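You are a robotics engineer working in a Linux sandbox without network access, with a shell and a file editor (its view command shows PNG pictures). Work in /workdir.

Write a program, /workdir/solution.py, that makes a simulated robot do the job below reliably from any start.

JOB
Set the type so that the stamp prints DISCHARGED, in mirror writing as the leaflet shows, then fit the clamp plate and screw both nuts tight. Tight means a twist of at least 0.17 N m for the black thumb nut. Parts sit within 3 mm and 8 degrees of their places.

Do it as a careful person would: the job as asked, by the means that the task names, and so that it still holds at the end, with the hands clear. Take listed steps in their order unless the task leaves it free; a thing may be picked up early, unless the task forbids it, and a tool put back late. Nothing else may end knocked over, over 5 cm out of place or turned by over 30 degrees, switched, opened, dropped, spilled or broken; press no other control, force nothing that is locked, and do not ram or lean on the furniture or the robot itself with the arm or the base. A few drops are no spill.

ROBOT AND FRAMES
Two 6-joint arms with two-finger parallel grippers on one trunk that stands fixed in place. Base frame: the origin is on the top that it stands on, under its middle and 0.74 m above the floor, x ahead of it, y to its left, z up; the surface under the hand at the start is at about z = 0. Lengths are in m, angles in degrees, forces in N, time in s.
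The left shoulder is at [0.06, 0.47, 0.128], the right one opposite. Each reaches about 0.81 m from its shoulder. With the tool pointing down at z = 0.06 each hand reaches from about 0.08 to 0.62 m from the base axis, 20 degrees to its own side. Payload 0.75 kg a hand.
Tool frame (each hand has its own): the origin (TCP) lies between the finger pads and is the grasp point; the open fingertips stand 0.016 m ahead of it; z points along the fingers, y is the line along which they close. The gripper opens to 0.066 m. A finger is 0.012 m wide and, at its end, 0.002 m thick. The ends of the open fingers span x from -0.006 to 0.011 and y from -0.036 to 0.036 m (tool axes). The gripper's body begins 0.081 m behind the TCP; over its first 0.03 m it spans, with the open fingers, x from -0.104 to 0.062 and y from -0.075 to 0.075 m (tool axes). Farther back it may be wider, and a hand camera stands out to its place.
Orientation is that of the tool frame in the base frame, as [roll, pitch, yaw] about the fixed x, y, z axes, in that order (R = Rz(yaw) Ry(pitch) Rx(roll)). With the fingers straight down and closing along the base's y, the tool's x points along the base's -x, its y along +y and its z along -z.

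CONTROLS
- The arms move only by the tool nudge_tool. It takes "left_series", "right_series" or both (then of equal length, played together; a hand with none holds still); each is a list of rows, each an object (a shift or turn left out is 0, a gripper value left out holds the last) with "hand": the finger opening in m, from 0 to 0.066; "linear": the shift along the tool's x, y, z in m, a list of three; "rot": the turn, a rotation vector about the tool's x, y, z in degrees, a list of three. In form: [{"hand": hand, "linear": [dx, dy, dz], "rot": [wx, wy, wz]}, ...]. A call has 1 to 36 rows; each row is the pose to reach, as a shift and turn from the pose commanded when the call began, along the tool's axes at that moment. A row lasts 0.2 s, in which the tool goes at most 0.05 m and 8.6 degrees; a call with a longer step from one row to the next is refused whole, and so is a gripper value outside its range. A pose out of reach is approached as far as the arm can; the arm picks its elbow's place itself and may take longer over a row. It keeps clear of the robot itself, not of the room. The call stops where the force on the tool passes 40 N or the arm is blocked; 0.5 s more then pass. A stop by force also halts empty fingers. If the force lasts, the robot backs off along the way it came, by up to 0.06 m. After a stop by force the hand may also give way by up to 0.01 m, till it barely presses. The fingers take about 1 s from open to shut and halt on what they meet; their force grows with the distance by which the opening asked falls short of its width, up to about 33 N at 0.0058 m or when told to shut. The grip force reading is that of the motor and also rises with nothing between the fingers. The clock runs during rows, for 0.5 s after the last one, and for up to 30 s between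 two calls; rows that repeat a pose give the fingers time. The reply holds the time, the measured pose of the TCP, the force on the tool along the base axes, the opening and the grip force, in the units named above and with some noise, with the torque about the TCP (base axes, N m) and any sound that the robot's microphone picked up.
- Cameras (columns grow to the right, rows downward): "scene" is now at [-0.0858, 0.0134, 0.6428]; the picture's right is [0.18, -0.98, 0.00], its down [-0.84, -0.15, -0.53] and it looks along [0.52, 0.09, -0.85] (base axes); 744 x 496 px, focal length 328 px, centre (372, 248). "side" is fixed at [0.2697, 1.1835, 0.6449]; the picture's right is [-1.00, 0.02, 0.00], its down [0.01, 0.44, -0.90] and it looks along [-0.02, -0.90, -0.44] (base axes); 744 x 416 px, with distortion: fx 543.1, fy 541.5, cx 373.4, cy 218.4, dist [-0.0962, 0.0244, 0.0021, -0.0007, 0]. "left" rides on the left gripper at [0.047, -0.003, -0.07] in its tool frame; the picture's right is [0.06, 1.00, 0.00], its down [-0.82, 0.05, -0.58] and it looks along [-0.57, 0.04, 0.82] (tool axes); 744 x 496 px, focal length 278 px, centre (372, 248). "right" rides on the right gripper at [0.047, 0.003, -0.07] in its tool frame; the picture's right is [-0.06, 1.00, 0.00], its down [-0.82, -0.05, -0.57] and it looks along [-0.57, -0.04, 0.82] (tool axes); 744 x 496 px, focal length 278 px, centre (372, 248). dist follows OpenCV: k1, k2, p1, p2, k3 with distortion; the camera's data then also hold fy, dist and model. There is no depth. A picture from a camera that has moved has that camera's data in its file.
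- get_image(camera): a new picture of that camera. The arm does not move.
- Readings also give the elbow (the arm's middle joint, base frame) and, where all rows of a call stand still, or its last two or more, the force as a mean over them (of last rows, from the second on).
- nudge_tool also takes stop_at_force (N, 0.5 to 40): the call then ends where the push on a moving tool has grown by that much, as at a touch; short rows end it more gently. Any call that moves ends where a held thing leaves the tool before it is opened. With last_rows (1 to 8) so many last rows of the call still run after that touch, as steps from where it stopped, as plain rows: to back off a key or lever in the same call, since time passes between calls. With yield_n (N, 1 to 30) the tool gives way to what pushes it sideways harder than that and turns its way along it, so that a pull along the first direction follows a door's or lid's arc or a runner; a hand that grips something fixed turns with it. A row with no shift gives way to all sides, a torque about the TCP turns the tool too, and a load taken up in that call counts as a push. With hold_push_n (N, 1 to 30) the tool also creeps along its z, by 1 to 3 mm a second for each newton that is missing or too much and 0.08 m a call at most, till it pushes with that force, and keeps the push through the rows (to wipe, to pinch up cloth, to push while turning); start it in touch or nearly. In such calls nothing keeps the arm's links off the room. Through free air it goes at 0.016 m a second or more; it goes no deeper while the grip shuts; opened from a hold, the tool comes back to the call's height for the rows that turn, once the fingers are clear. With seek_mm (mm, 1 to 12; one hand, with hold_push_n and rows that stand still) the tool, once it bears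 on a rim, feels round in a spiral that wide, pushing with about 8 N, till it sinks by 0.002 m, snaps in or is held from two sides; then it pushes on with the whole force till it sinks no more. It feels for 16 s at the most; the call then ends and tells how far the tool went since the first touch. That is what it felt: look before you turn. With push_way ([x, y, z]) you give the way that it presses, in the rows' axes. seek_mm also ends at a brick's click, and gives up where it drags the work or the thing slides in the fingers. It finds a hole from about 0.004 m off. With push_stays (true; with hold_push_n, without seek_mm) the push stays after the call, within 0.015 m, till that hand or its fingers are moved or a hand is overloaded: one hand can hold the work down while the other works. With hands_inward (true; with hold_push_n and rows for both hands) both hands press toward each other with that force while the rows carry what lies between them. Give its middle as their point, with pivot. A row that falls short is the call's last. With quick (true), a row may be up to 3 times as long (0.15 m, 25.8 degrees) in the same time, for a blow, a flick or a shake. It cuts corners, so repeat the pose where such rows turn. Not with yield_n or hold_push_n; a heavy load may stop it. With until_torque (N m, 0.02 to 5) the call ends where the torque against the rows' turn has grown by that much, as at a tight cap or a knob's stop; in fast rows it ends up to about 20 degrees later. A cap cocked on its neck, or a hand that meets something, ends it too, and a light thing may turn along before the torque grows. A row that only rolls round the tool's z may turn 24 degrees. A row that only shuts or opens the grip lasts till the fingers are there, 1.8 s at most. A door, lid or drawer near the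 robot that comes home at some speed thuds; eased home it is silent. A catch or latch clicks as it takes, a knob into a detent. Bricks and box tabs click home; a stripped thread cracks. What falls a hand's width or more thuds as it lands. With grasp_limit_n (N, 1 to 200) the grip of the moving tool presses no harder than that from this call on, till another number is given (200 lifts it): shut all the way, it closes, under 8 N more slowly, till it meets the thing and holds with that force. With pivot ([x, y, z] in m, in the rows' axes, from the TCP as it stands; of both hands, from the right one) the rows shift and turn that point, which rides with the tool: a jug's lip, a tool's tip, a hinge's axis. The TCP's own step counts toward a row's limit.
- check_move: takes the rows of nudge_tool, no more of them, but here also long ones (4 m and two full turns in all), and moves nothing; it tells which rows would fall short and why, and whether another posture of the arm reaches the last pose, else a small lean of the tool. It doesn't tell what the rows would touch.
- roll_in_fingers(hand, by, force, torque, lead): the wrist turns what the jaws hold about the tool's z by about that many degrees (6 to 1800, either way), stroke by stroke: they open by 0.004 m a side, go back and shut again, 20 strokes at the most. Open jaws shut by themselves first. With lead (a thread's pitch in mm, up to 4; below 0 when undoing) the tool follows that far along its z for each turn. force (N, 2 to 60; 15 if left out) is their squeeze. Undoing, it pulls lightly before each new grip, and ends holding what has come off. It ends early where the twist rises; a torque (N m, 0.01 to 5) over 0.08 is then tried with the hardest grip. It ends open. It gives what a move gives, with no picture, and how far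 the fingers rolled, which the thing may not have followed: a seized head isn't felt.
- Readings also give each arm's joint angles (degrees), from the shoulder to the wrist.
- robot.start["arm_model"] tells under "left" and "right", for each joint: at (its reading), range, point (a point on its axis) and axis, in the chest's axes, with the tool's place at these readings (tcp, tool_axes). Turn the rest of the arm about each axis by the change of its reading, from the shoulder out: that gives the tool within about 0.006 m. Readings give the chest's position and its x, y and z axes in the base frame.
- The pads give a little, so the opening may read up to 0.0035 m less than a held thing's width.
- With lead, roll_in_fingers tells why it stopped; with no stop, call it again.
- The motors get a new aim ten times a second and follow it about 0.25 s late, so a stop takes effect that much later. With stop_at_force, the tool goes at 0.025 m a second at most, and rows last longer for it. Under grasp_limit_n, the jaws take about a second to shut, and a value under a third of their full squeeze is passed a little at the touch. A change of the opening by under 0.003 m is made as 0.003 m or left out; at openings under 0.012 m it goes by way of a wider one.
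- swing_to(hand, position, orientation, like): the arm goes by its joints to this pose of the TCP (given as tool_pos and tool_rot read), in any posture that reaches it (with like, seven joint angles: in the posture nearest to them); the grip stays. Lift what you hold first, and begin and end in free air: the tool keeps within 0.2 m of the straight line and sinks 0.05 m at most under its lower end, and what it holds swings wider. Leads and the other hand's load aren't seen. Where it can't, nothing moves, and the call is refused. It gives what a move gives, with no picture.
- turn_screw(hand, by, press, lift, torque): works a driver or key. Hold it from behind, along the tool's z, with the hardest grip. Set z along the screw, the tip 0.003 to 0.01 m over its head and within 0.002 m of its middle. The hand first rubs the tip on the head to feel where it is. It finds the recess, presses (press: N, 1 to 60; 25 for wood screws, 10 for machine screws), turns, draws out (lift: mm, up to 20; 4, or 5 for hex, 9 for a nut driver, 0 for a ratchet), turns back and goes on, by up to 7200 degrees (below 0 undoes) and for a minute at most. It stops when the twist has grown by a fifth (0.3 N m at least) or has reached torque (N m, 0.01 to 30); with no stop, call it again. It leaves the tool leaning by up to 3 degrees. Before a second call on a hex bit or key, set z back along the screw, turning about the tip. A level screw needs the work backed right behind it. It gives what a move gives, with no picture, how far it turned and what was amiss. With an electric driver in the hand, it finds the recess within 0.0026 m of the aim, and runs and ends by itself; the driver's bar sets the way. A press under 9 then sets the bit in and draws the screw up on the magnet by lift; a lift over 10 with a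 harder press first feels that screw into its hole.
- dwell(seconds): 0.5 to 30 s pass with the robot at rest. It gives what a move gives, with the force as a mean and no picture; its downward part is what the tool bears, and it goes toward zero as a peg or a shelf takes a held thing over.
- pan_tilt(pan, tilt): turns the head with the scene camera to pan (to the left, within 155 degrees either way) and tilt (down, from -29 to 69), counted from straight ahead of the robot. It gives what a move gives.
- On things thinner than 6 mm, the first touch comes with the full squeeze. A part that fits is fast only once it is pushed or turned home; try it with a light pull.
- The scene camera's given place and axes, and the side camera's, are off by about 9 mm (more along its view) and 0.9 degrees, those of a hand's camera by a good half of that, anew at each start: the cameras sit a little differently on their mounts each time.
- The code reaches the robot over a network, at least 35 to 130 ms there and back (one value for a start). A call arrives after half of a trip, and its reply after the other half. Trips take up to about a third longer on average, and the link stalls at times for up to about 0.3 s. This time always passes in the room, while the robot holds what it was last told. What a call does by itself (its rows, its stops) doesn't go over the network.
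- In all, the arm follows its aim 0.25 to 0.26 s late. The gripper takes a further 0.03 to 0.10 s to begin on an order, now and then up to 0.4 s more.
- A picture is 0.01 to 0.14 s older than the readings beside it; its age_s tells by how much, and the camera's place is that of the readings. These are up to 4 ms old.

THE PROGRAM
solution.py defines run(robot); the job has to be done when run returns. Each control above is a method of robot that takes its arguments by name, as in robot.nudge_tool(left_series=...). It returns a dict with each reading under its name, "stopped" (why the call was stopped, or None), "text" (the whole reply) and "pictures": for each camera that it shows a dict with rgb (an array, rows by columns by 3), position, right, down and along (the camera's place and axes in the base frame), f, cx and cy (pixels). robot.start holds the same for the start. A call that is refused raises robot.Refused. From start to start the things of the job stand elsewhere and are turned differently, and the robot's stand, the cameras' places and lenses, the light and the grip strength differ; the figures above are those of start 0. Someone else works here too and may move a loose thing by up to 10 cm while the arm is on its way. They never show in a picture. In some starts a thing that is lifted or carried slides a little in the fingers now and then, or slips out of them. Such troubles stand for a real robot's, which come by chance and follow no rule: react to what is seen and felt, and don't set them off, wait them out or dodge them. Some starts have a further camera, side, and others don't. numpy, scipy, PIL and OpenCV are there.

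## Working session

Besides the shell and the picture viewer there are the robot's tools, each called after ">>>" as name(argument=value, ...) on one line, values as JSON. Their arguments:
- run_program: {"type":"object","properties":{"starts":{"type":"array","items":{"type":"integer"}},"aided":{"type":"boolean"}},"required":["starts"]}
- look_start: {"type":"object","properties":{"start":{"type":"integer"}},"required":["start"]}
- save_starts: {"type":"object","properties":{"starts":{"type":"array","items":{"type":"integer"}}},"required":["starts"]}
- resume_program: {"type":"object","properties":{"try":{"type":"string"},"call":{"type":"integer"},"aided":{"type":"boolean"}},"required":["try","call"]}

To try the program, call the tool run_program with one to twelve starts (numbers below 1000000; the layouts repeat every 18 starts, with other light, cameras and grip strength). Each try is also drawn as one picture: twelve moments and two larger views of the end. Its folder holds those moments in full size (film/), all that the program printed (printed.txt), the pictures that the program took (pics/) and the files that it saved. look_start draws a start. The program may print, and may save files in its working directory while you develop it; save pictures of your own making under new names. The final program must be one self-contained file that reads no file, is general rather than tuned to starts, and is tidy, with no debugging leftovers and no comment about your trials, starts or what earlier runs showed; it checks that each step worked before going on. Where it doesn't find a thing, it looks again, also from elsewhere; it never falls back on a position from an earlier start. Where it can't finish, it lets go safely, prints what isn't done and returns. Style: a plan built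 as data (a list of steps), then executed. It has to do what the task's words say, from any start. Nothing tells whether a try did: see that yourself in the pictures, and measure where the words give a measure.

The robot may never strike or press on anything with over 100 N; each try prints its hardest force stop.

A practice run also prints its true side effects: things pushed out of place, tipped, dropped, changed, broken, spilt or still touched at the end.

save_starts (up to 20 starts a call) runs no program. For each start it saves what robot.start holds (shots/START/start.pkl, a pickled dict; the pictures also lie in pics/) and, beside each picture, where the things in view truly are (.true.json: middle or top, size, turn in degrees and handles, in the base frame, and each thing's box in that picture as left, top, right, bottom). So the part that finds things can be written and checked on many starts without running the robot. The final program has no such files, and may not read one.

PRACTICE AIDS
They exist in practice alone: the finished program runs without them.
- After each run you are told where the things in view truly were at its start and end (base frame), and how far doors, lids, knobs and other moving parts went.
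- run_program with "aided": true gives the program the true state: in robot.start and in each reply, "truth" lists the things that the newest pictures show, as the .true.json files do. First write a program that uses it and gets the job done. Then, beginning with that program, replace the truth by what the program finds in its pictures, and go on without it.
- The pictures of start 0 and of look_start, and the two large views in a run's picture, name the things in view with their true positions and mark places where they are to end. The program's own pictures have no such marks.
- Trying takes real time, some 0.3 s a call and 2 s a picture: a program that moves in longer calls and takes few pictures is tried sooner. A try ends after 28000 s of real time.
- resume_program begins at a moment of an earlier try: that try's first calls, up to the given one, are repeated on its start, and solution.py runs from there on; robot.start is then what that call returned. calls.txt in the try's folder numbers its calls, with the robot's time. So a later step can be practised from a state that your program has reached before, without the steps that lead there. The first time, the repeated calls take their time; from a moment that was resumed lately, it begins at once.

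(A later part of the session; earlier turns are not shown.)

>>> run_program(starts=[306,307,308,309,310,311])

```text
start 306: the program ran to its end; ended at 1216 s after 656 calls; force stops 0; side effects: none; picture: runs/046_start306/film.png
truly, at the start (base frame, m): letter d slug middle [0.355, -0.239, 0.025], turned 127.0 degrees; letter i slug middle [0.2, 0.381, 0.006], turned -85.0 degrees; letter s slug middle [0.183, -0.283, 0.025], turned -138.0 degrees; letter c slug middle [0.404, 0.284, 0.025], turned 98.0 degrees; letter h slug middle [0.345, 0.239, 0.025], turned 152.0 degrees; letter a slug middle [0.279, -0.251, 0.025], turned -109.0 degrees; letter r slug middle [0.404, 0.333, 0.025], turned -109.0 degrees; letter g slug middle [0.205, 0.008, 0.025], turned 62.0 degrees; letter e slug middle [0.352, 0.288, 0.025], turned -56.0 degrees; letter d slug middle [0.415, -0.291, 0.025], turned 41.0 degrees; brass clamp plate middle [0.395, 0.025, 0.021], turned -90.0 degrees; black thumb nut middle [0.292, 0.167, 0.016], turned -3.0 degrees; black thumb nut middle [0.247, -0.114, 0.016], turned -168.0 degrees; letter n slug middle [0.33, -0.155, 0.025], turned -90.0 degrees; stamp holder middle [0.285, 0.025, 0.053], turned -90.0 degrees; letter t slug middle [0.23, 0.205, 0.025], turned -90.0 degrees
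truly, at the end (base frame, m): letter d slug middle [0.285, -0.036, 0.087], turned -90.0 degrees; letter i slug middle [0.285, -0.022, 0.087], turned -90.0 degrees; letter s slug middle [0.285, -0.009, 0.087], turned 90.0 degrees; letter c slug middle [0.285, 0.005, 0.087], turned -90.0 degrees; letter h slug middle [0.285, 0.018, 0.087], turned 90.0 degrees; letter a slug middle [0.285, 0.032, 0.087], turned -90.0 degrees; letter r slug middle [0.285, 0.045, 0.087], turned -90.0 degrees; letter g slug middle [0.285, 0.059, 0.087], turned -90.0 degrees; letter e slug middle [0.285, 0.072, 0.087], turned -90.0 degrees; letter d slug middle [0.285, 0.086, 0.087], turned -90.0 degrees; brass clamp plate middle [0.285, 0.026, 0.084], turned -90.0 degrees; black thumb nut middle [0.285, 0.123, 0.093], turned -104.0 degrees; black thumb nut middle [0.285, -0.073, 0.093], turned -178.0 degrees; letter t slug middle [0.23, 0.205, 0.025], turned -90.0 degrees; letter n slug middle [0.33, -0.155, 0.025], turned -90.0 degrees

start 307: the program ran to its end; ended at 1706 s after 948 calls; force stops 0; side effects: none; picture: runs/046_start307/film.png
truly, at the start (base frame, m): letter d slug middle [0.337, -0.27, 0.025], turned 136.0 degrees; letter i slug middle [0.209, 0.335, 0.01], turned -7.0 degrees; letter s slug middle [0.337, -0.323, 0.025], turned -105.0 degrees; letter c slug middle [0.141, 0.343, 0.006], turned -130.0 degrees; letter h slug middle [0.226, 0.122, 0.025], turned -45.0 degrees; letter a slug middle [0.423, -0.285, 0.006], turned 170.0 degrees; letter r slug middle [0.335, 0.229, 0.025], turned 125.0 degrees; letter g slug middle [0.187, -0.006, 0.025], turned 87.0 degrees; letter e slug middle [0.335, 0.303, 0.025], turned -85.0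 degrees; letter d slug middle [0.354, -0.35, 0.025], turned 98.0 degrees; brass clamp plate middle [0.345, -0.025, 0.021], turned -90.0 degrees; black thumb nut middle [0.347, 0.118, 0.016], turned -168.0 degrees; black thumb nut middle [0.287, -0.12, 0.016], turned 48.0 degrees; letter n slug middle [0.28, -0.205, 0.025], turned -90.0 degrees; stamp holder middle [0.235, -0.025, 0.053], turned -90.0 degrees; stamp leaflet middle [0.495, -0.025, 0.133], turned -90.0 degrees
truly, at the end (base frame, m): letter d slug middle [0.235, -0.086, 0.087], turned -90.0 degrees; letter i slug middle [0.235, -0.072, 0.087], turned -90.0 degrees; letter s slug middle [0.235, -0.059, 0.087], turned 90.0 degrees; letter c slug middle [0.235, -0.046, 0.087], turned -90.0 degrees; letter h slug middle [0.235, -0.032, 0.087], turned -90.0 degrees; letter a slug middle [0.235, -0.019, 0.087], turned -90.0 degrees; letter r slug middle [0.235, -0.005, 0.087], turned -90.0 degrees; letter g slug middle [0.235, 0.008, 0.087], turned -90.0 degrees; letter e slug middle [0.235, 0.022, 0.087], turned -90.0 degrees; letter d slug middle [0.235, 0.035, 0.087], turned -90.0 degrees; brass clamp plate middle [0.235, -0.025, 0.084], turned -90.0 degrees; black thumb nut middle [0.235, 0.073, 0.093], turned 77.0 degrees; black thumb nut middle [0.235, -0.123, 0.093], turned 83.0 degrees; letter n slug middle [0.28, -0.205, 0.025], turned -90.0 degrees; letter t slug middle [0.18, 0.155, 0.025], turned -90.0 degrees
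set letter 2, I: the jaws did not close on a slug

start 308: the program ran to its end; ended at 1768 s after 852 calls; force stops 0; side effects: none; picture: runs/046_start308/film.png
truly, at the start (base frame, m): letter d slug middle [0.163, -0.24, 0.025], turned -175.0 degrees; letter i slug middle [0.278, 0.3, 0.025], turned 131.0 degrees; letter s slug middle [0.159, -0.297, 0.025], turned -159.0 degrees; letter c slug middle [0.28, 0.26, 0.025], turned -100.0 degrees; letter h slug middle [0.119, -0.023, 0.025], turned -126.0 degrees; letter a slug middle [0.257, -0.266, 0.025], turned 46.0 degrees; letter r slug middle [0.312, 0.342, 0.025], turned 176.0 degrees; letter g slug middle [0.132, -0.085, 0.025], turned 73.0 degrees; letter e slug middle [0.087, 0.297, 0.025], turned 57.0 degrees; letter d slug middle [0.088, -0.273, 0.025], turned -175.0 degrees; brass clamp plate middle [0.295, 0.025, 0.021], turned -90.0 degrees; black thumb nut middle [0.116, 0.089, 0.016], turned -71.0 degrees; black thumb nut middle [0.261, -0.194, 0.016], turned -158.0 degrees; stamp leaflet middle [0.445, 0.025, 0.133], turned -90.0 degrees; letter n slug middle [0.23, -0.155, 0.025], turned -90.0 degrees; stamp holder middle [0.185, 0.025, 0.053], turned -90.0 degrees
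truly, at the end (base frame, m): letter d slug middle [0.185, 0.085, 0.087], turned -90.0 degrees; letter i slug middle [0.185, -0.022, 0.087], turned 90.0 degrees; letter s slug middle [0.185, -0.009, 0.087], turned 90.0 degrees; letter c slug middle [0.185, 0.004, 0.087], turned -90.0 degrees; letter h slug middle [0.185, 0.018, 0.087], turned 90.0 degrees; letter a slug middle [0.185, 0.031, 0.087], turned -90.0 degrees; letter r slug middle [0.185, 0.045, 0.087], turned -90.0 degrees; letter g slug middle [0.185, 0.058, 0.087], turned -90.0 degrees; letter e slug middle [0.185, 0.072, 0.087], turned -90.0 degrees; letter d slug middle [0.184, -0.036, 0.087], turned -90.0 degrees; brass clamp plate middle [0.184, 0.025, 0.084], turned 90.0 degrees; black thumb nut middle [0.185, 0.123, 0.093], turned -168.0 degrees; black thumb nut middle [0.185, -0.073, 0.093], turned -107.0 degrees; letter t slug middle [0.13, 0.205, 0.025], turned -90.0 degrees; letter n slug middle [0.23, -0.155, 0.025], turned -90.0 degrees
set letter 10, D: the right arm did not get through: stopped in row 13 (right hand): the held thing left the tool; the commanded pose is now the measured one
start the left nut: a nut is not where it was

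start 309: the program ran to its end; ended at 1298 s after 693 calls; force stops 0; side effects: none; picture: runs/046_start309/film.png
truly, at the start (base frame, m): letter d slug middle [0.333, -0.331, 0.025], turned 39.0 degrees; letter i slug middle [0.332, 0.241, 0.025], turned -12.0 degrees; letter s slug middle [0.381, -0.321, 0.025], turned 125.0 degrees; letter c slug middle [0.344, 0.299, 0.025], turned 40.0 degrees; letter h slug middle [0.313, 0.119, 0.025], turned 76.0 degrees; letter a slug middle [0.364, -0.255, 0.025], turned -145.0 degrees; letter r slug middle [0.246, 0.265, 0.025], turned -70.0 degrees; letter g slug middle [0.29, -0.053, 0.025], turned -17.0 degrees; letter e slug middle [0.21, 0.294, 0.025], turned 50.0 degrees; letter d slug middle [0.317, -0.269, 0.025], turned -91.0 degrees; brass clamp plate middle [0.345, -0.025, 0.021], turned -90.0 degrees; black thumb nut middle [0.169, 0.036, 0.016], turned 69.0 degrees; black thumb nut middle [0.321, -0.171, 0.016], turned 142.0 degrees; letter n slug middle [0.28, -0.205, 0.025], turned -90.0 degrees; stamp holder middle [0.235, -0.025, 0.053], turned -90.0 degrees; stamp leaflet middle [0.495, -0.025, 0.133], turned -90.0 degrees
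truly, at the end (base frame, m): letter d slug middle [0.235, -0.086, 0.087], turned -90.0 degrees; letter i slug middle [0.235, -0.072, 0.087], turned -90.0 degrees; letter s slug middle [0.235, -0.059, 0.087], turned 90.0 degrees; letter c slug middle [0.235, -0.045, 0.087], turned -90.0 degrees; letter h slug middle [0.235, -0.032, 0.087], turned -90.0 degrees; letter a slug middle [0.235, -0.018, 0.087], turned -90.0 degrees; letter r slug middle [0.235, -0.005, 0.087], turned -90.0 degrees; letter g slug middle [0.235, 0.009, 0.087], turned -90.0 degrees; letter e slug middle [0.235, 0.022, 0.087], turned -90.0 degrees; letter d slug middle [0.235, 0.036, 0.087], turned -90.0 degrees; brass clamp plate middle [0.235, -0.025, 0.084], turned -90.0 degrees; black thumb nut middle [0.235, 0.073, 0.093], turned -46.0 degrees; black thumb nut middle [0.235, -0.123, 0.093], turned 175.0 degrees; letter n slug middle [0.28, -0.205, 0.025], turned -90.0 degrees; letter t slug middle [0.18, 0.155, 0.025], turned -90.0 degrees

start 310: the program ran to its end; ended at 1462 s after 811 calls; force stops 0; side effects: none; picture: runs/046_start310/film.png
truly, at the start (base frame, m): letter d slug middle [0.432, -0.203, 0.025], turned -160.0 degrees; letter i slug middle [0.459, 0.329, 0.025], turned 18.0 degrees; letter s slug middle [0.436, -0.29, 0.01], turned -173.0 degrees; letter c slug middle [0.251, 0.403, 0.025], turned 135.0 degrees; letter h slug middle [0.449, 0.209, 0.025], turned 116.0 degrees; letter a slug middle [0.408, -0.148, 0.025], turned -80.0 degrees; letter r slug middle [0.524, 0.35, 0.006], turned -84.0 degrees; letter g slug middle [0.42, -0.074, 0.025], turned 52.0 degrees; letter e slug middle [0.337, 0.347, 0.025], turned 147.0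 degrees; letter d slug middle [0.199, -0.288, 0.006], turned 96.0 degrees; brass clamp plate middle [0.445, 0.075, 0.021], turned -90.0 degrees; black thumb nut middle [0.39, -0.003, 0.016], turned -96.0 degrees; black thumb nut middle [0.337, -0.108, 0.016], turned -112.0 degrees; stamp holder middle [0.335, 0.075, 0.053], turned -90.0 degrees; letter t slug middle [0.28, 0.255, 0.025], turned -90.0 degrees; letter n slug middle [0.38, -0.105, 0.025], turned -90.0 degrees
truly, at the end (base frame, m): letter d slug middle [0.335, 0.014, 0.087], turned -90.0 degrees; letter i slug middle [0.335, 0.028, 0.087], turned -90.0 degrees; letter s slug middle [0.335, 0.041, 0.087], turned -90.0 degrees; letter c slug middle [0.335, 0.055, 0.087], turned -90.0 degrees; letter h slug middle [0.335, 0.068, 0.087], turned 90.0 degrees; letter a slug middle [0.335, 0.082, 0.087], turned -90.0 degrees; letter r slug middle [0.335, 0.095, 0.087], turned -90.0 degrees; letter g slug middle [0.335, 0.109, 0.087], turned -90.0 degrees; letter e slug middle [0.335, 0.122, 0.087], turned -90.0 degrees; letter d slug middle [0.335, 0.136, 0.087], turned -90.0 degrees; brass clamp plate middle [0.335, 0.075, 0.084], turned -90.0 degrees; black thumb nut middle [0.335, 0.173, 0.093], turned -138.0 degrees; black thumb nut middle [0.335, -0.023, 0.093], turned -121.0 degrees; letter t slug middle [0.28, 0.255, 0.025], turned -90.0 degrees; seal press leaflet middle [0.569, -0.809, 0.398], turned -90.0 degrees

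start 311: the program ran to its end; ended at 1202 s after 647 calls; force stops 0; side effects: none; picture: runs/046_start311/film.png
truly, at the start (base frame, m): letter d slug middle [0.147, -0.291, 0.025], turned 88.0 degrees; letter i slug middle [0.175, 0.247, 0.025], turned 101.0 degrees; letter s slug middle [0.33, -0.307, 0.025], turned 36.0 degrees; letter c slug middle [0.163, 0.289, 0.025], turned 134.0 degrees; letter h slug middle [0.145, 0.113, 0.025], turned 138.0 degrees; letter a slug middle [0.245, -0.383, 0.006], turned 135.0 degrees; letter r slug middle [0.102, 0.258, 0.025], turned 29.0 degrees; letter g slug middle [0.125, -0.046, 0.025], turned -43.0 degrees; letter e slug middle [0.305, 0.286, 0.025], turned -80.0 degrees; letter d slug middle [0.282, -0.308, 0.025], turned 109.0 degrees; brass clamp plate middle [0.295, -0.025, 0.021], turned -90.0 degrees; black thumb nut middle [0.254, 0.186, 0.016], turned 16.0 degrees; black thumb nut middle [0.3, -0.215, 0.016], turned -90.0 degrees; stamp holder middle [0.185, -0.025, 0.053], turned -90.0 degrees; stamp leaflet middle [0.445, -0.025, 0.133], turned -90.0 degrees; letter n slug middle [0.23, -0.205, 0.025], turned -90.0 degrees
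truly, at the end (base frame, m): letter d slug middle [0.185, 0.036, 0.087], turned -90.0 degrees; letter i slug middle [0.184, -0.072, 0.087], turned 90.0 degrees; letter s slug middle [0.184, -0.059, 0.087], turned -90.0 degrees; letter c slug middle [0.184, -0.045, 0.087], turned -90.0 degrees; letter h slug middle [0.185, -0.032, 0.087], turned 90.0 degrees; letter a slug middle [0.185, -0.018, 0.087], turned -90.0 degrees; letter r slug middle [0.185, -0.005, 0.087], turned -91.0 degrees; letter g slug middle [0.185, 0.009, 0.087], turned -90.0 degrees; letter e slug middle [0.185, 0.022, 0.087], turned -90.0 degrees; letter d slug middle [0.184, -0.086, 0.087], turned -90.0 degrees; brass clamp plate middle [0.185, -0.025, 0.084], turned -90.0 degrees; black thumb nut middle [0.185, 0.073, 0.093], turned -152.0 degrees; black thumb nut middle [0.185, -0.123, 0.093], turned -62.0 degrees; letter n slug middle [0.23, -0.205, 0.025], turned -90.0 degrees; letter t slug middle [0.13, 0.155, 0.025], turned -90.0 degrees
```

View /workdir/runs/046_start310/film.png

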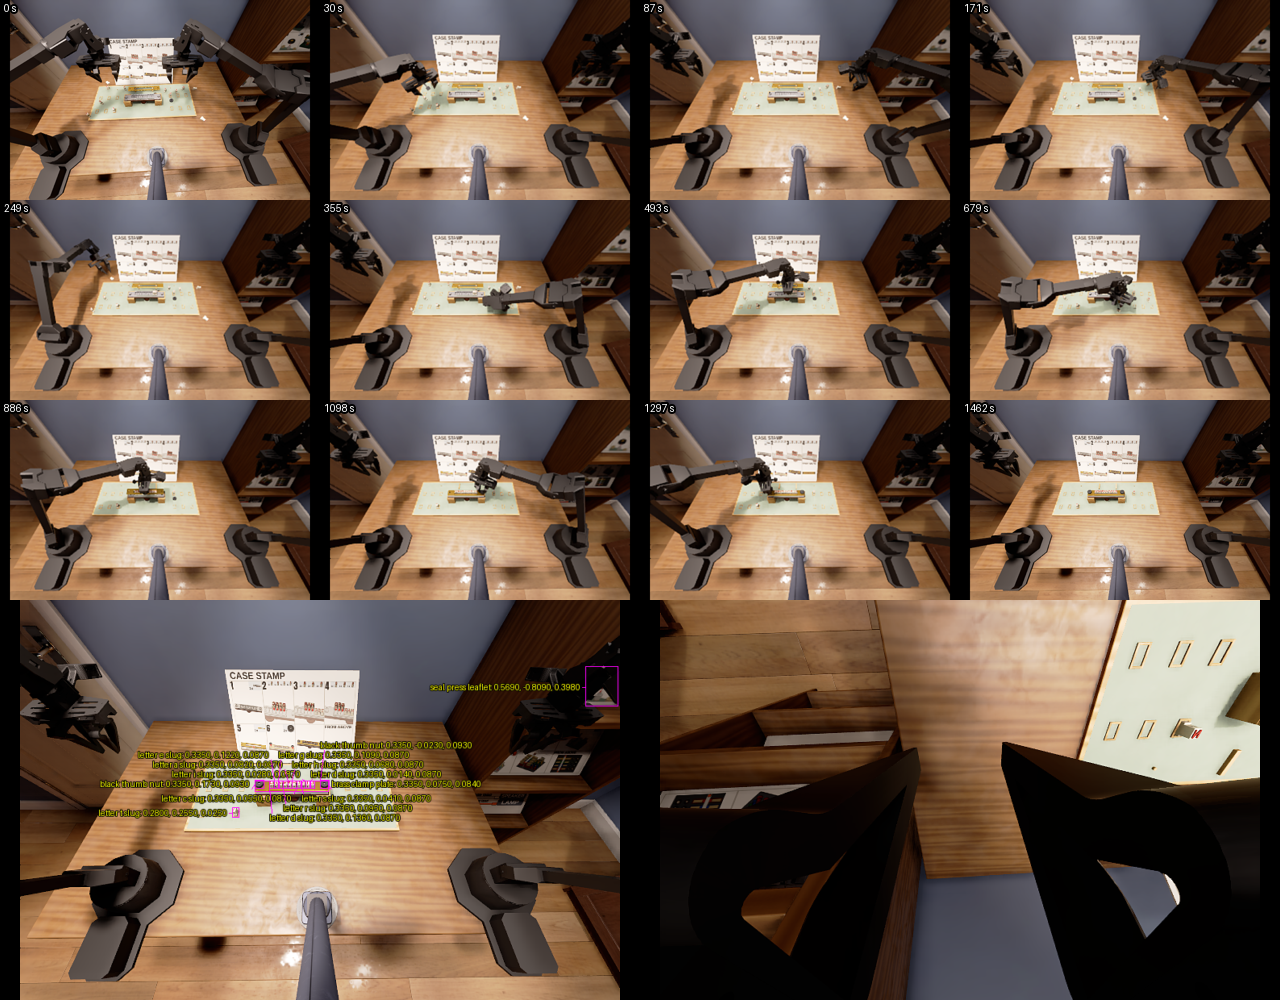

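```bash
cd /workdir; ls runs/046_start310 runs/046_start310/film; tail -5 runs/046_start310/calls.txt | cut -c1-300
```

```text
runs/046_start310:
calls.txt
film
film.png
pics
printed.txt
solution.py

runs/046_start310/film:
00_0s.png
01_30s.png
02_87s.png
03_171s.png
04_249s.png
05_355s.png
06_493s.png
07_679s.png
08_886s.png
09_1098s.png
10_1297s.png
11_1462s.png
807 1455.3 s nudge_tool
808 1457.1 s nudge_tool
809 1458.0 s swing_to
810 1458.0 s get_image
811 1462.4 s nudge_tool
```

>>> run_program(starts=[312,313,314,315,316,317])

```text
start 312: the program ran to its end; ended at 1611 s after 850 calls; force stops 0; side effects: none; picture: runs/047_start312/film.png
truly, at the start (base frame, m): letter d slug middle [0.183, -0.284, 0.025], turned -7.0 degrees; letter i slug middle [0.251, 0.29, 0.025], turned 89.0 degrees; letter s slug middle [0.235, -0.261, 0.025], turned 116.0 degrees; letter c slug middle [0.358, 0.218, 0.025], turned -4.0 degrees; letter h slug middle [0.288, -0.024, 0.025], turned 149.0 degrees; letter a slug middle [0.37, -0.304, 0.025], turned -121.0 degrees; letter r slug middle [0.409, 0.277, 0.006], turned 146.0 degrees; letter g slug middle [0.181, -0.071, 0.025], turned 75.0 degrees; letter e slug middle [0.325, 0.294, 0.025], turned 62.0 degrees; letter d slug middle [0.387, -0.27, 0.025], turned -73.0 degrees; brass clamp plate middle [0.345, -0.025, 0.021], turned -90.0 degrees; black thumb nut middle [0.173, 0.12, 0.016], turned -91.0 degrees; black thumb nut middle [0.286, -0.166, 0.016], turned 27.0 degrees; stamp holder middle [0.235, -0.025, 0.053], turned -90.0 degrees; letter n slug middle [0.28, -0.205, 0.025], turned -90.0 degrees; stamp board middle [0.255, -0.025, 0.032], turned -90.0 degrees
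truly, at the end (base frame, m): letter d slug middle [0.235, 0.036, 0.087], turned -90.0 degrees; letter i slug middle [0.235, -0.072, 0.087], turned 90.0 degrees; letter s slug middle [0.235, -0.058, 0.087], turned 90.0 degrees; letter c slug middle [0.235, -0.045, 0.087], turned -90.0 degrees; letter h slug middle [0.235, -0.032, 0.087], turned 90.0 degrees; letter a slug middle [0.235, -0.018, 0.087], turned -90.0 degrees; letter r slug middle [0.235, -0.004, 0.087], turned -90.0 degrees; letter g slug middle [0.235, 0.009, 0.087], turned -90.0 degrees; letter e slug middle [0.235, 0.022, 0.087], turned -90.0 degrees; letter d slug middle [0.235, -0.085, 0.087], turned -90.0 degrees; brass clamp plate middle [0.235, -0.025, 0.084], turned -90.0 degrees; black thumb nut middle [0.235, 0.073, 0.093], turned 83.0 degrees; black thumb nut middle [0.235, -0.123, 0.093], turned 46.0 degrees; letter n slug middle [0.28, -0.205, 0.025], turned -90.0 degrees; letter t slug middle [0.18, 0.155, 0.025], turned -90.0 degrees
set letter 4, C: the left arm did not get through: stopped in row 6 (left hand): the held thing left the tool; the commanded pose is now the measured one

start 313: the program ran to its end; ended at 1146 s after 721 calls; force stops 0; side effects: none; picture: runs/047_start313/film.png
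truly, at the start (base frame, m): letter d slug middle [0.152, -0.334, 0.006], turned 127.0 degrees; letter i slug middle [0.306, 0.326, 0.025], turned 24.0 degrees; letter s slug middle [0.288, -0.261, 0.025], turned -102.0 degrees; letter c slug middle [0.18, 0.286, 0.025], turned -158.0 degrees; letter h slug middle [0.124, 0.026, 0.025], turned 77.0 degrees; letter a slug middle [0.094, -0.286, 0.025], turned -128.0 degrees; letter r slug middle [0.265, 0.294, 0.025], turned -56.0 degrees; letter g slug middle [0.115, -0.06, 0.025], turned -100.0 degrees; letter e slug middle [0.227, 0.345, 0.025], turned -167.0 degrees; letter d slug middle [0.093, -0.24, 0.025], turned -109.0 degrees; brass clamp plate middle [0.295, 0.025, 0.021], turned -90.0 degrees; black thumb nut middle [0.176, 0.214, 0.016], turned -161.0 degrees; black thumb nut middle [0.139, -0.121, 0.016], turned 179.0 degrees; stamp leaflet middle [0.445, 0.025, 0.133], turned -90.0 degrees; letter n slug middle [0.23, -0.155, 0.025], turned -90.0 degrees; stamp holder middle [0.185, 0.025, 0.053], turned -90.0 degrees
truly, at the end (base frame, m): letter d slug middle [0.152, -0.334, 0.006], turned 127.0 degrees; letter i slug middle [0.185, -0.023, 0.087], turned -90.0 degrees; letter s slug middle [0.185, -0.009, 0.087], turned 90.0 degrees; letter c slug middle [0.185, 0.004, 0.087], turned -90.0 degrees; letter h slug middle [0.185, 0.018, 0.087], turned -90.0 degrees; letter a slug middle [0.185, 0.031, 0.087], turned -90.0 degrees; letter r slug middle [0.185, 0.045, 0.087], turned -90.0 degrees; letter g slug middle [0.185, 0.059, 0.087], turned -90.0 degrees; letter e slug middle [0.185, 0.072, 0.087], turned -90.0 degrees; letter d slug middle [0.185, -0.036, 0.087], turned -90.0 degrees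; brass clamp plate middle [0.295, 0.025, 0.021], turned -90.0 degrees; black thumb nut middle [0.176, 0.214, 0.016], turned -161.0 degrees; black thumb nut middle [0.139, -0.121, 0.016], turned 179.0 degrees; letter t slug middle [0.13, 0.205, 0.025], turned -90.0 degrees; seal press leaflet middle [0.419, -0.859, 0.398], turned -90.0 degrees; letter n slug middle [0.23, -0.155, 0.025], turned -90.0 degrees
set letter 10, D: the fingers do not get down round a slug
set letter 10, D: row 1 steps farther than a row can; nothing moved
set letter 10, D: row 1 steps farther than a row can; nothing moved
set letter 10, D: row 1 steps farther than a row can; nothing moved
set letter 10, D: row 1 steps farther than a row can; nothing moved
set letter 10, D: row 1 steps farther than a row can; nothing moved
set letter 10, D: row 1 steps farther than a row can; nothing moved
set letter 10, D: row 1 steps farther than a row can; nothing moved
set letter 10, D: row 1 steps farther than a row can; nothing moved
set letter 10, D: row 1 steps farther than a row can; nothing moved
Not done: set letter 10, D; check the type; fit the clamp plate; start the right nut; tighten the right nut; start the left nut; tighten the left nut; take the hands clear

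start 314: the program ran to its end; ended at 1684 s after 861 calls; force stops 0; side effects: none; picture: runs/047_start314/film.png
truly, at the start (base frame, m): letter d slug middle [0.406, -0.253, 0.01], turned 163.0 degrees; letter i slug middle [0.244, 0.325, 0.006], turned -59.0 degrees; letter s slug middle [0.322, -0.278, 0.025], turned -165.0 degrees; letter c slug middle [0.177, 0.296, 0.016], turned -104.0 degrees; letter h slug middle [0.261, 0.125, 0.025], turned -104.0 degrees; letter a slug middle [0.353, -0.293, 0.025], turned 24.0 degrees; letter r slug middle [0.34, 0.229, 0.025], turned 34.0 degrees; letter g slug middle [0.336, -0.16, 0.025], turned -124.0 degrees; letter e slug middle [0.249, 0.201, 0.025], turned -34.0 degrees; letter d slug middle [0.229, -0.272, 0.025], turned -91.0 degrees; brass clamp plate middle [0.345, -0.025, 0.021], turned -90.0 degrees; black thumb nut middle [0.159, 0.09, 0.016], turned -117.0 degrees; black thumb nut middle [0.297, -0.023, 0.016], turned -153.0 degrees; stamp holder middle [0.235, -0.025, 0.053], turned -90.0 degrees; letter n slug middle [0.28, -0.205, 0.025], turned -90.0 degrees; stamp leaflet middle [0.495, -0.025, 0.133], turned -90.0 degrees
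truly, at the end (base frame, m): letter d slug middle [0.235, 0.036, 0.087], turned -90.0 degrees; letter i slug middle [0.235, -0.072, 0.087], turned -90.0 degrees; letter s slug middle [0.235, -0.058, 0.087], turned 90.0 degrees; letter c slug middle [0.235, -0.045, 0.087], turned -90.0 degrees; letter h slug middle [0.235, -0.031, 0.087], turned 90.0 degrees; letter a slug middle [0.235, -0.018, 0.087], turned -90.0 degrees; letter r slug middle [0.235, -0.004, 0.087], turned -90.0 degrees; letter g slug middle [0.235, 0.009, 0.087], turned -90.0 degrees; letter e slug middle [0.235, 0.023, 0.087], turned -90.0 degrees; letter d slug middle [0.235, -0.085, 0.087], turned -90.0 degrees; brass clamp plate middle [0.234, -0.025, 0.084], turned -90.0 degrees; black thumb nut middle [0.235, 0.073, 0.093], turned 154.0 degrees; black thumb nut middle [0.235, -0.123, 0.093], turned 55.0 degrees; letter n slug middle [0.28, -0.205, 0.025], turned -90.0 degrees; letter t slug middle [0.18, 0.155, 0.025], turned -90.0 degrees
set letter 4, C: the fingers do not get down round a slug
set letter 10, D: a slug had to be drawn out of a corner

start 315: the program ran to its end; ended at 1204 s after 592 calls; force stops 0; side effects: none; picture: runs/047_start315/film.png
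truly, at the start (base frame, m): letter d slug middle [0.274, -0.197, 0.025], turned -101.0 degrees; letter i slug middle [0.107, 0.289, 0.025], turned 129.0 degrees; letter s slug middle [0.188, -0.242, 0.025], turned -45.0 degrees; letter c slug middle [0.308, 0.354, 0.025], turned 2.0 degrees; letter h slug middle [0.255, 0.111, 0.025], turned -170.0 degrees; letter a slug middle [0.166, -0.199, 0.025], turned 60.0 degrees; letter r slug middle [0.284, 0.306, 0.025], turned 19.0 degrees; letter g slug middle [0.141, -0.06, 0.025], turned -172.0 degrees; letter e slug middle [0.19, 0.273, 0.025], turned 47.0 degrees; letter d slug middle [0.274, -0.237, 0.025], turned 0.0 degrees; brass clamp plate middle [0.295, 0.025, 0.021], turned -90.0 degrees; black thumb nut middle [0.232, 0.242, 0.016], turned 161.0 degrees; black thumb nut middle [0.312, -0.119, 0.016], turned -24.0 degrees; letter n slug middle [0.23, -0.155, 0.025], turned -90.0 degrees; stamp leaflet middle [0.445, 0.025, 0.133], turned -90.0 degrees; stamp holder middle [0.185, 0.025, 0.053], turned -90.0 degrees
truly, at the end (base frame, m): letter d slug middle [0.185, 0.086, 0.087], turned -90.0 degrees; letter i slug middle [0.184, -0.022, 0.087], turned 90.0 degrees; letter s slug middle [0.184, -0.009, 0.087], turned -91.0 degrees; letter c slug middle [0.185, 0.005, 0.087], turned -90.0 degrees; letter h slug middle [0.184, 0.018, 0.087], turned 90.0 degrees; letter a slug middle [0.185, 0.032, 0.087], turned -90.0 degrees; letter r slug middle [0.184, 0.045, 0.087], turned -90.0 degrees; letter g slug middle [0.185, 0.059, 0.087], turned -90.0 degrees; letter e slug middle [0.185, 0.072, 0.087], turned -90.0 degrees; letter d slug middle [0.184, -0.035, 0.087], turned -90.0 degrees; brass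 clamp plate middle [0.185, 0.026, 0.084], turned -90.0 degrees; black thumb nut middle [0.185, 0.123, 0.093], turned -30.0 degrees; black thumb nut middle [0.185, -0.073, 0.093], turned -31.0 degrees; letter t slug middle [0.13, 0.205, 0.025], turned -90.0 degrees; letter n slug middle [0.23, -0.155, 0.025], turned -90.0 degrees; seal press leaflet middle [0.419, -0.859, 0.398], turned -90.0 degrees

start 316: the program ran to its end; ended at 1391 s after 721 calls; force stops 0; side effects: none; picture: runs/047_start316/film.png
truly, at the start (base frame, m): letter d slug middle [0.313, -0.232, 0.025], turned -56.0 degrees; letter i slug middle [0.268, 0.249, 0.025], turned 0.0 degrees; letter s slug middle [0.248, -0.291, 0.025], turned 111.0 degrees; letter c slug middle [0.185, 0.284, 0.025], turned -58.0 degrees; letter h slug middle [0.123, 0.058, 0.025], turned -78.0 degrees; letter a slug middle [0.32, -0.339, 0.006], turned -128.0 degrees; letter r slug middle [0.165, 0.247, 0.025], turned -116.0 degrees; letter g slug middle [0.135, -0.087, 0.025], turned 26.0 degrees; letter e slug middle [0.298, 0.333, 0.025], turned 9.0 degrees; letter d slug middle [0.336, -0.272, 0.025], turned -4.0 degrees; brass clamp plate middle [0.295, 0.025, 0.021], turned -90.0 degrees; black thumb nut middle [0.238, 0.087, 0.016], turned -167.0 degrees; black thumb nut middle [0.274, -0.138, 0.016], turned -124.0 degrees; stamp leaflet middle [0.447, 0.009, 0.133], turned -90.0 degrees; letter n slug middle [0.23, -0.155, 0.025], turned -90.0 degrees; stamp holder middle [0.185, 0.025, 0.053], turned -90.0 degrees
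truly, at the end (base frame, m): letter d slug middle [0.185, 0.086, 0.087], turned -90.0 degrees; letter i slug middle [0.184, -0.022, 0.087], turned -90.0 degrees; letter s slug middle [0.185, -0.009, 0.087], turned 90.0 degrees; letter c slug middle [0.185, 0.005, 0.087], turned -90.0 degrees; letter h slug middle [0.185, 0.018, 0.087], turned -89.0 degrees; letter a slug middle [0.185, 0.032, 0.087], turned -90.0 degrees; letter r slug middle [0.185, 0.045, 0.087], turned -90.0 degrees; letter g slug middle [0.185, 0.059, 0.087], turned -90.0 degrees; letter e slug middle [0.185, 0.072, 0.087], turned -90.0 degrees; letter d slug middle [0.184, -0.036, 0.087], turned -90.0 degrees; brass clamp plate middle [0.185, 0.025, 0.084], turned -90.0 degrees; black thumb nut middle [0.185, 0.123, 0.093], turned 79.0 degrees; black thumb nut middle [0.185, -0.073, 0.093], turned -93.0 degrees; letter t slug middle [0.13, 0.205, 0.025], turned -90.0 degrees; letter n slug middle [0.23, -0.155, 0.025], turned -90.0 degrees
set letter 4, C: the left arm did not get through: stopped in row 4 (left hand): the held thing left the tool; the commanded pose is now the measured one

start 317: the program ran to its end; ended at 1333 s after 674 calls; force stops 0; side effects: none; picture: runs/047_start317/film.png
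truly, at the start (base frame, m): letter d slug middle [0.281, -0.38, 0.006], turned -107.0 degrees; letter i slug middle [0.278, 0.262, 0.025], turned -151.0 degrees; letter s slug middle [0.162, -0.269, 0.025], turned 59.0 degrees; letter c slug middle [0.183, 0.221, 0.025], turned -153.0 degrees; letter h slug middle [0.168, 0.153, 0.025], turned -112.0 degrees; letter a slug middle [0.285, -0.297, 0.025], turned 107.0 degrees; letter r slug middle [0.123, 0.295, 0.025], turned -54.0 degrees; letter g slug middle [0.139, -0.138, 0.025], turned 169.0 degrees; letter e slug middle [0.175, 0.322, 0.006], turned 141.0 degrees; letter d slug middle [0.189, -0.341, 0.025], turned -167.0 degrees; brass clamp plate middle [0.295, -0.025, 0.021], turned -90.0 degrees; black thumb nut middle [0.26, 0.186, 0.016], turned 115.0 degrees; black thumb nut middle [0.11, -0.094, 0.016], turned 174.0 degrees; letter n slug middle [0.23, -0.205, 0.025], turned -90.0 degrees; stamp leaflet middle [0.445, -0.025, 0.133], turned -90.0 degrees; stamp holder middle [0.185, -0.025, 0.053], turned -90.0 degrees
truly, at the end (base frame, m): letter d slug middle [0.185, 0.035, 0.087], turned -90.0 degrees; letter i slug middle [0.185, -0.072, 0.087], turned 90.0 degrees; letter s slug middle [0.184, -0.059, 0.087], turned -90.0 degrees; letter c slug middle [0.185, -0.045, 0.087], turned -90.0 degrees; letter h slug middle [0.185, -0.032, 0.087], turned 90.0 degrees; letter a slug middle [0.185, -0.018, 0.087], turned -90.0 degrees; letter r slug middle [0.185, -0.005, 0.087], turned -90.0 degrees; letter g slug middle [0.185, 0.009, 0.087], turned -90.0 degrees; letter e slug middle [0.185, 0.022, 0.087], turned -90.0 degrees; letter d slug middle [0.185, -0.086, 0.087], turned -90.0 degrees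; brass clamp plate middle [0.184, -0.025, 0.084], turned -90.0 degrees; black thumb nut middle [0.185, 0.073, 0.093], turned 2.0 degrees; black thumb nut middle [0.185, -0.123, 0.093], turned -155.0 degrees; letter n slug middle [0.23, -0.205, 0.025], turned -90.0 degrees; letter t slug middle [0.13, 0.155, 0.025], turned -90.0 degrees
```

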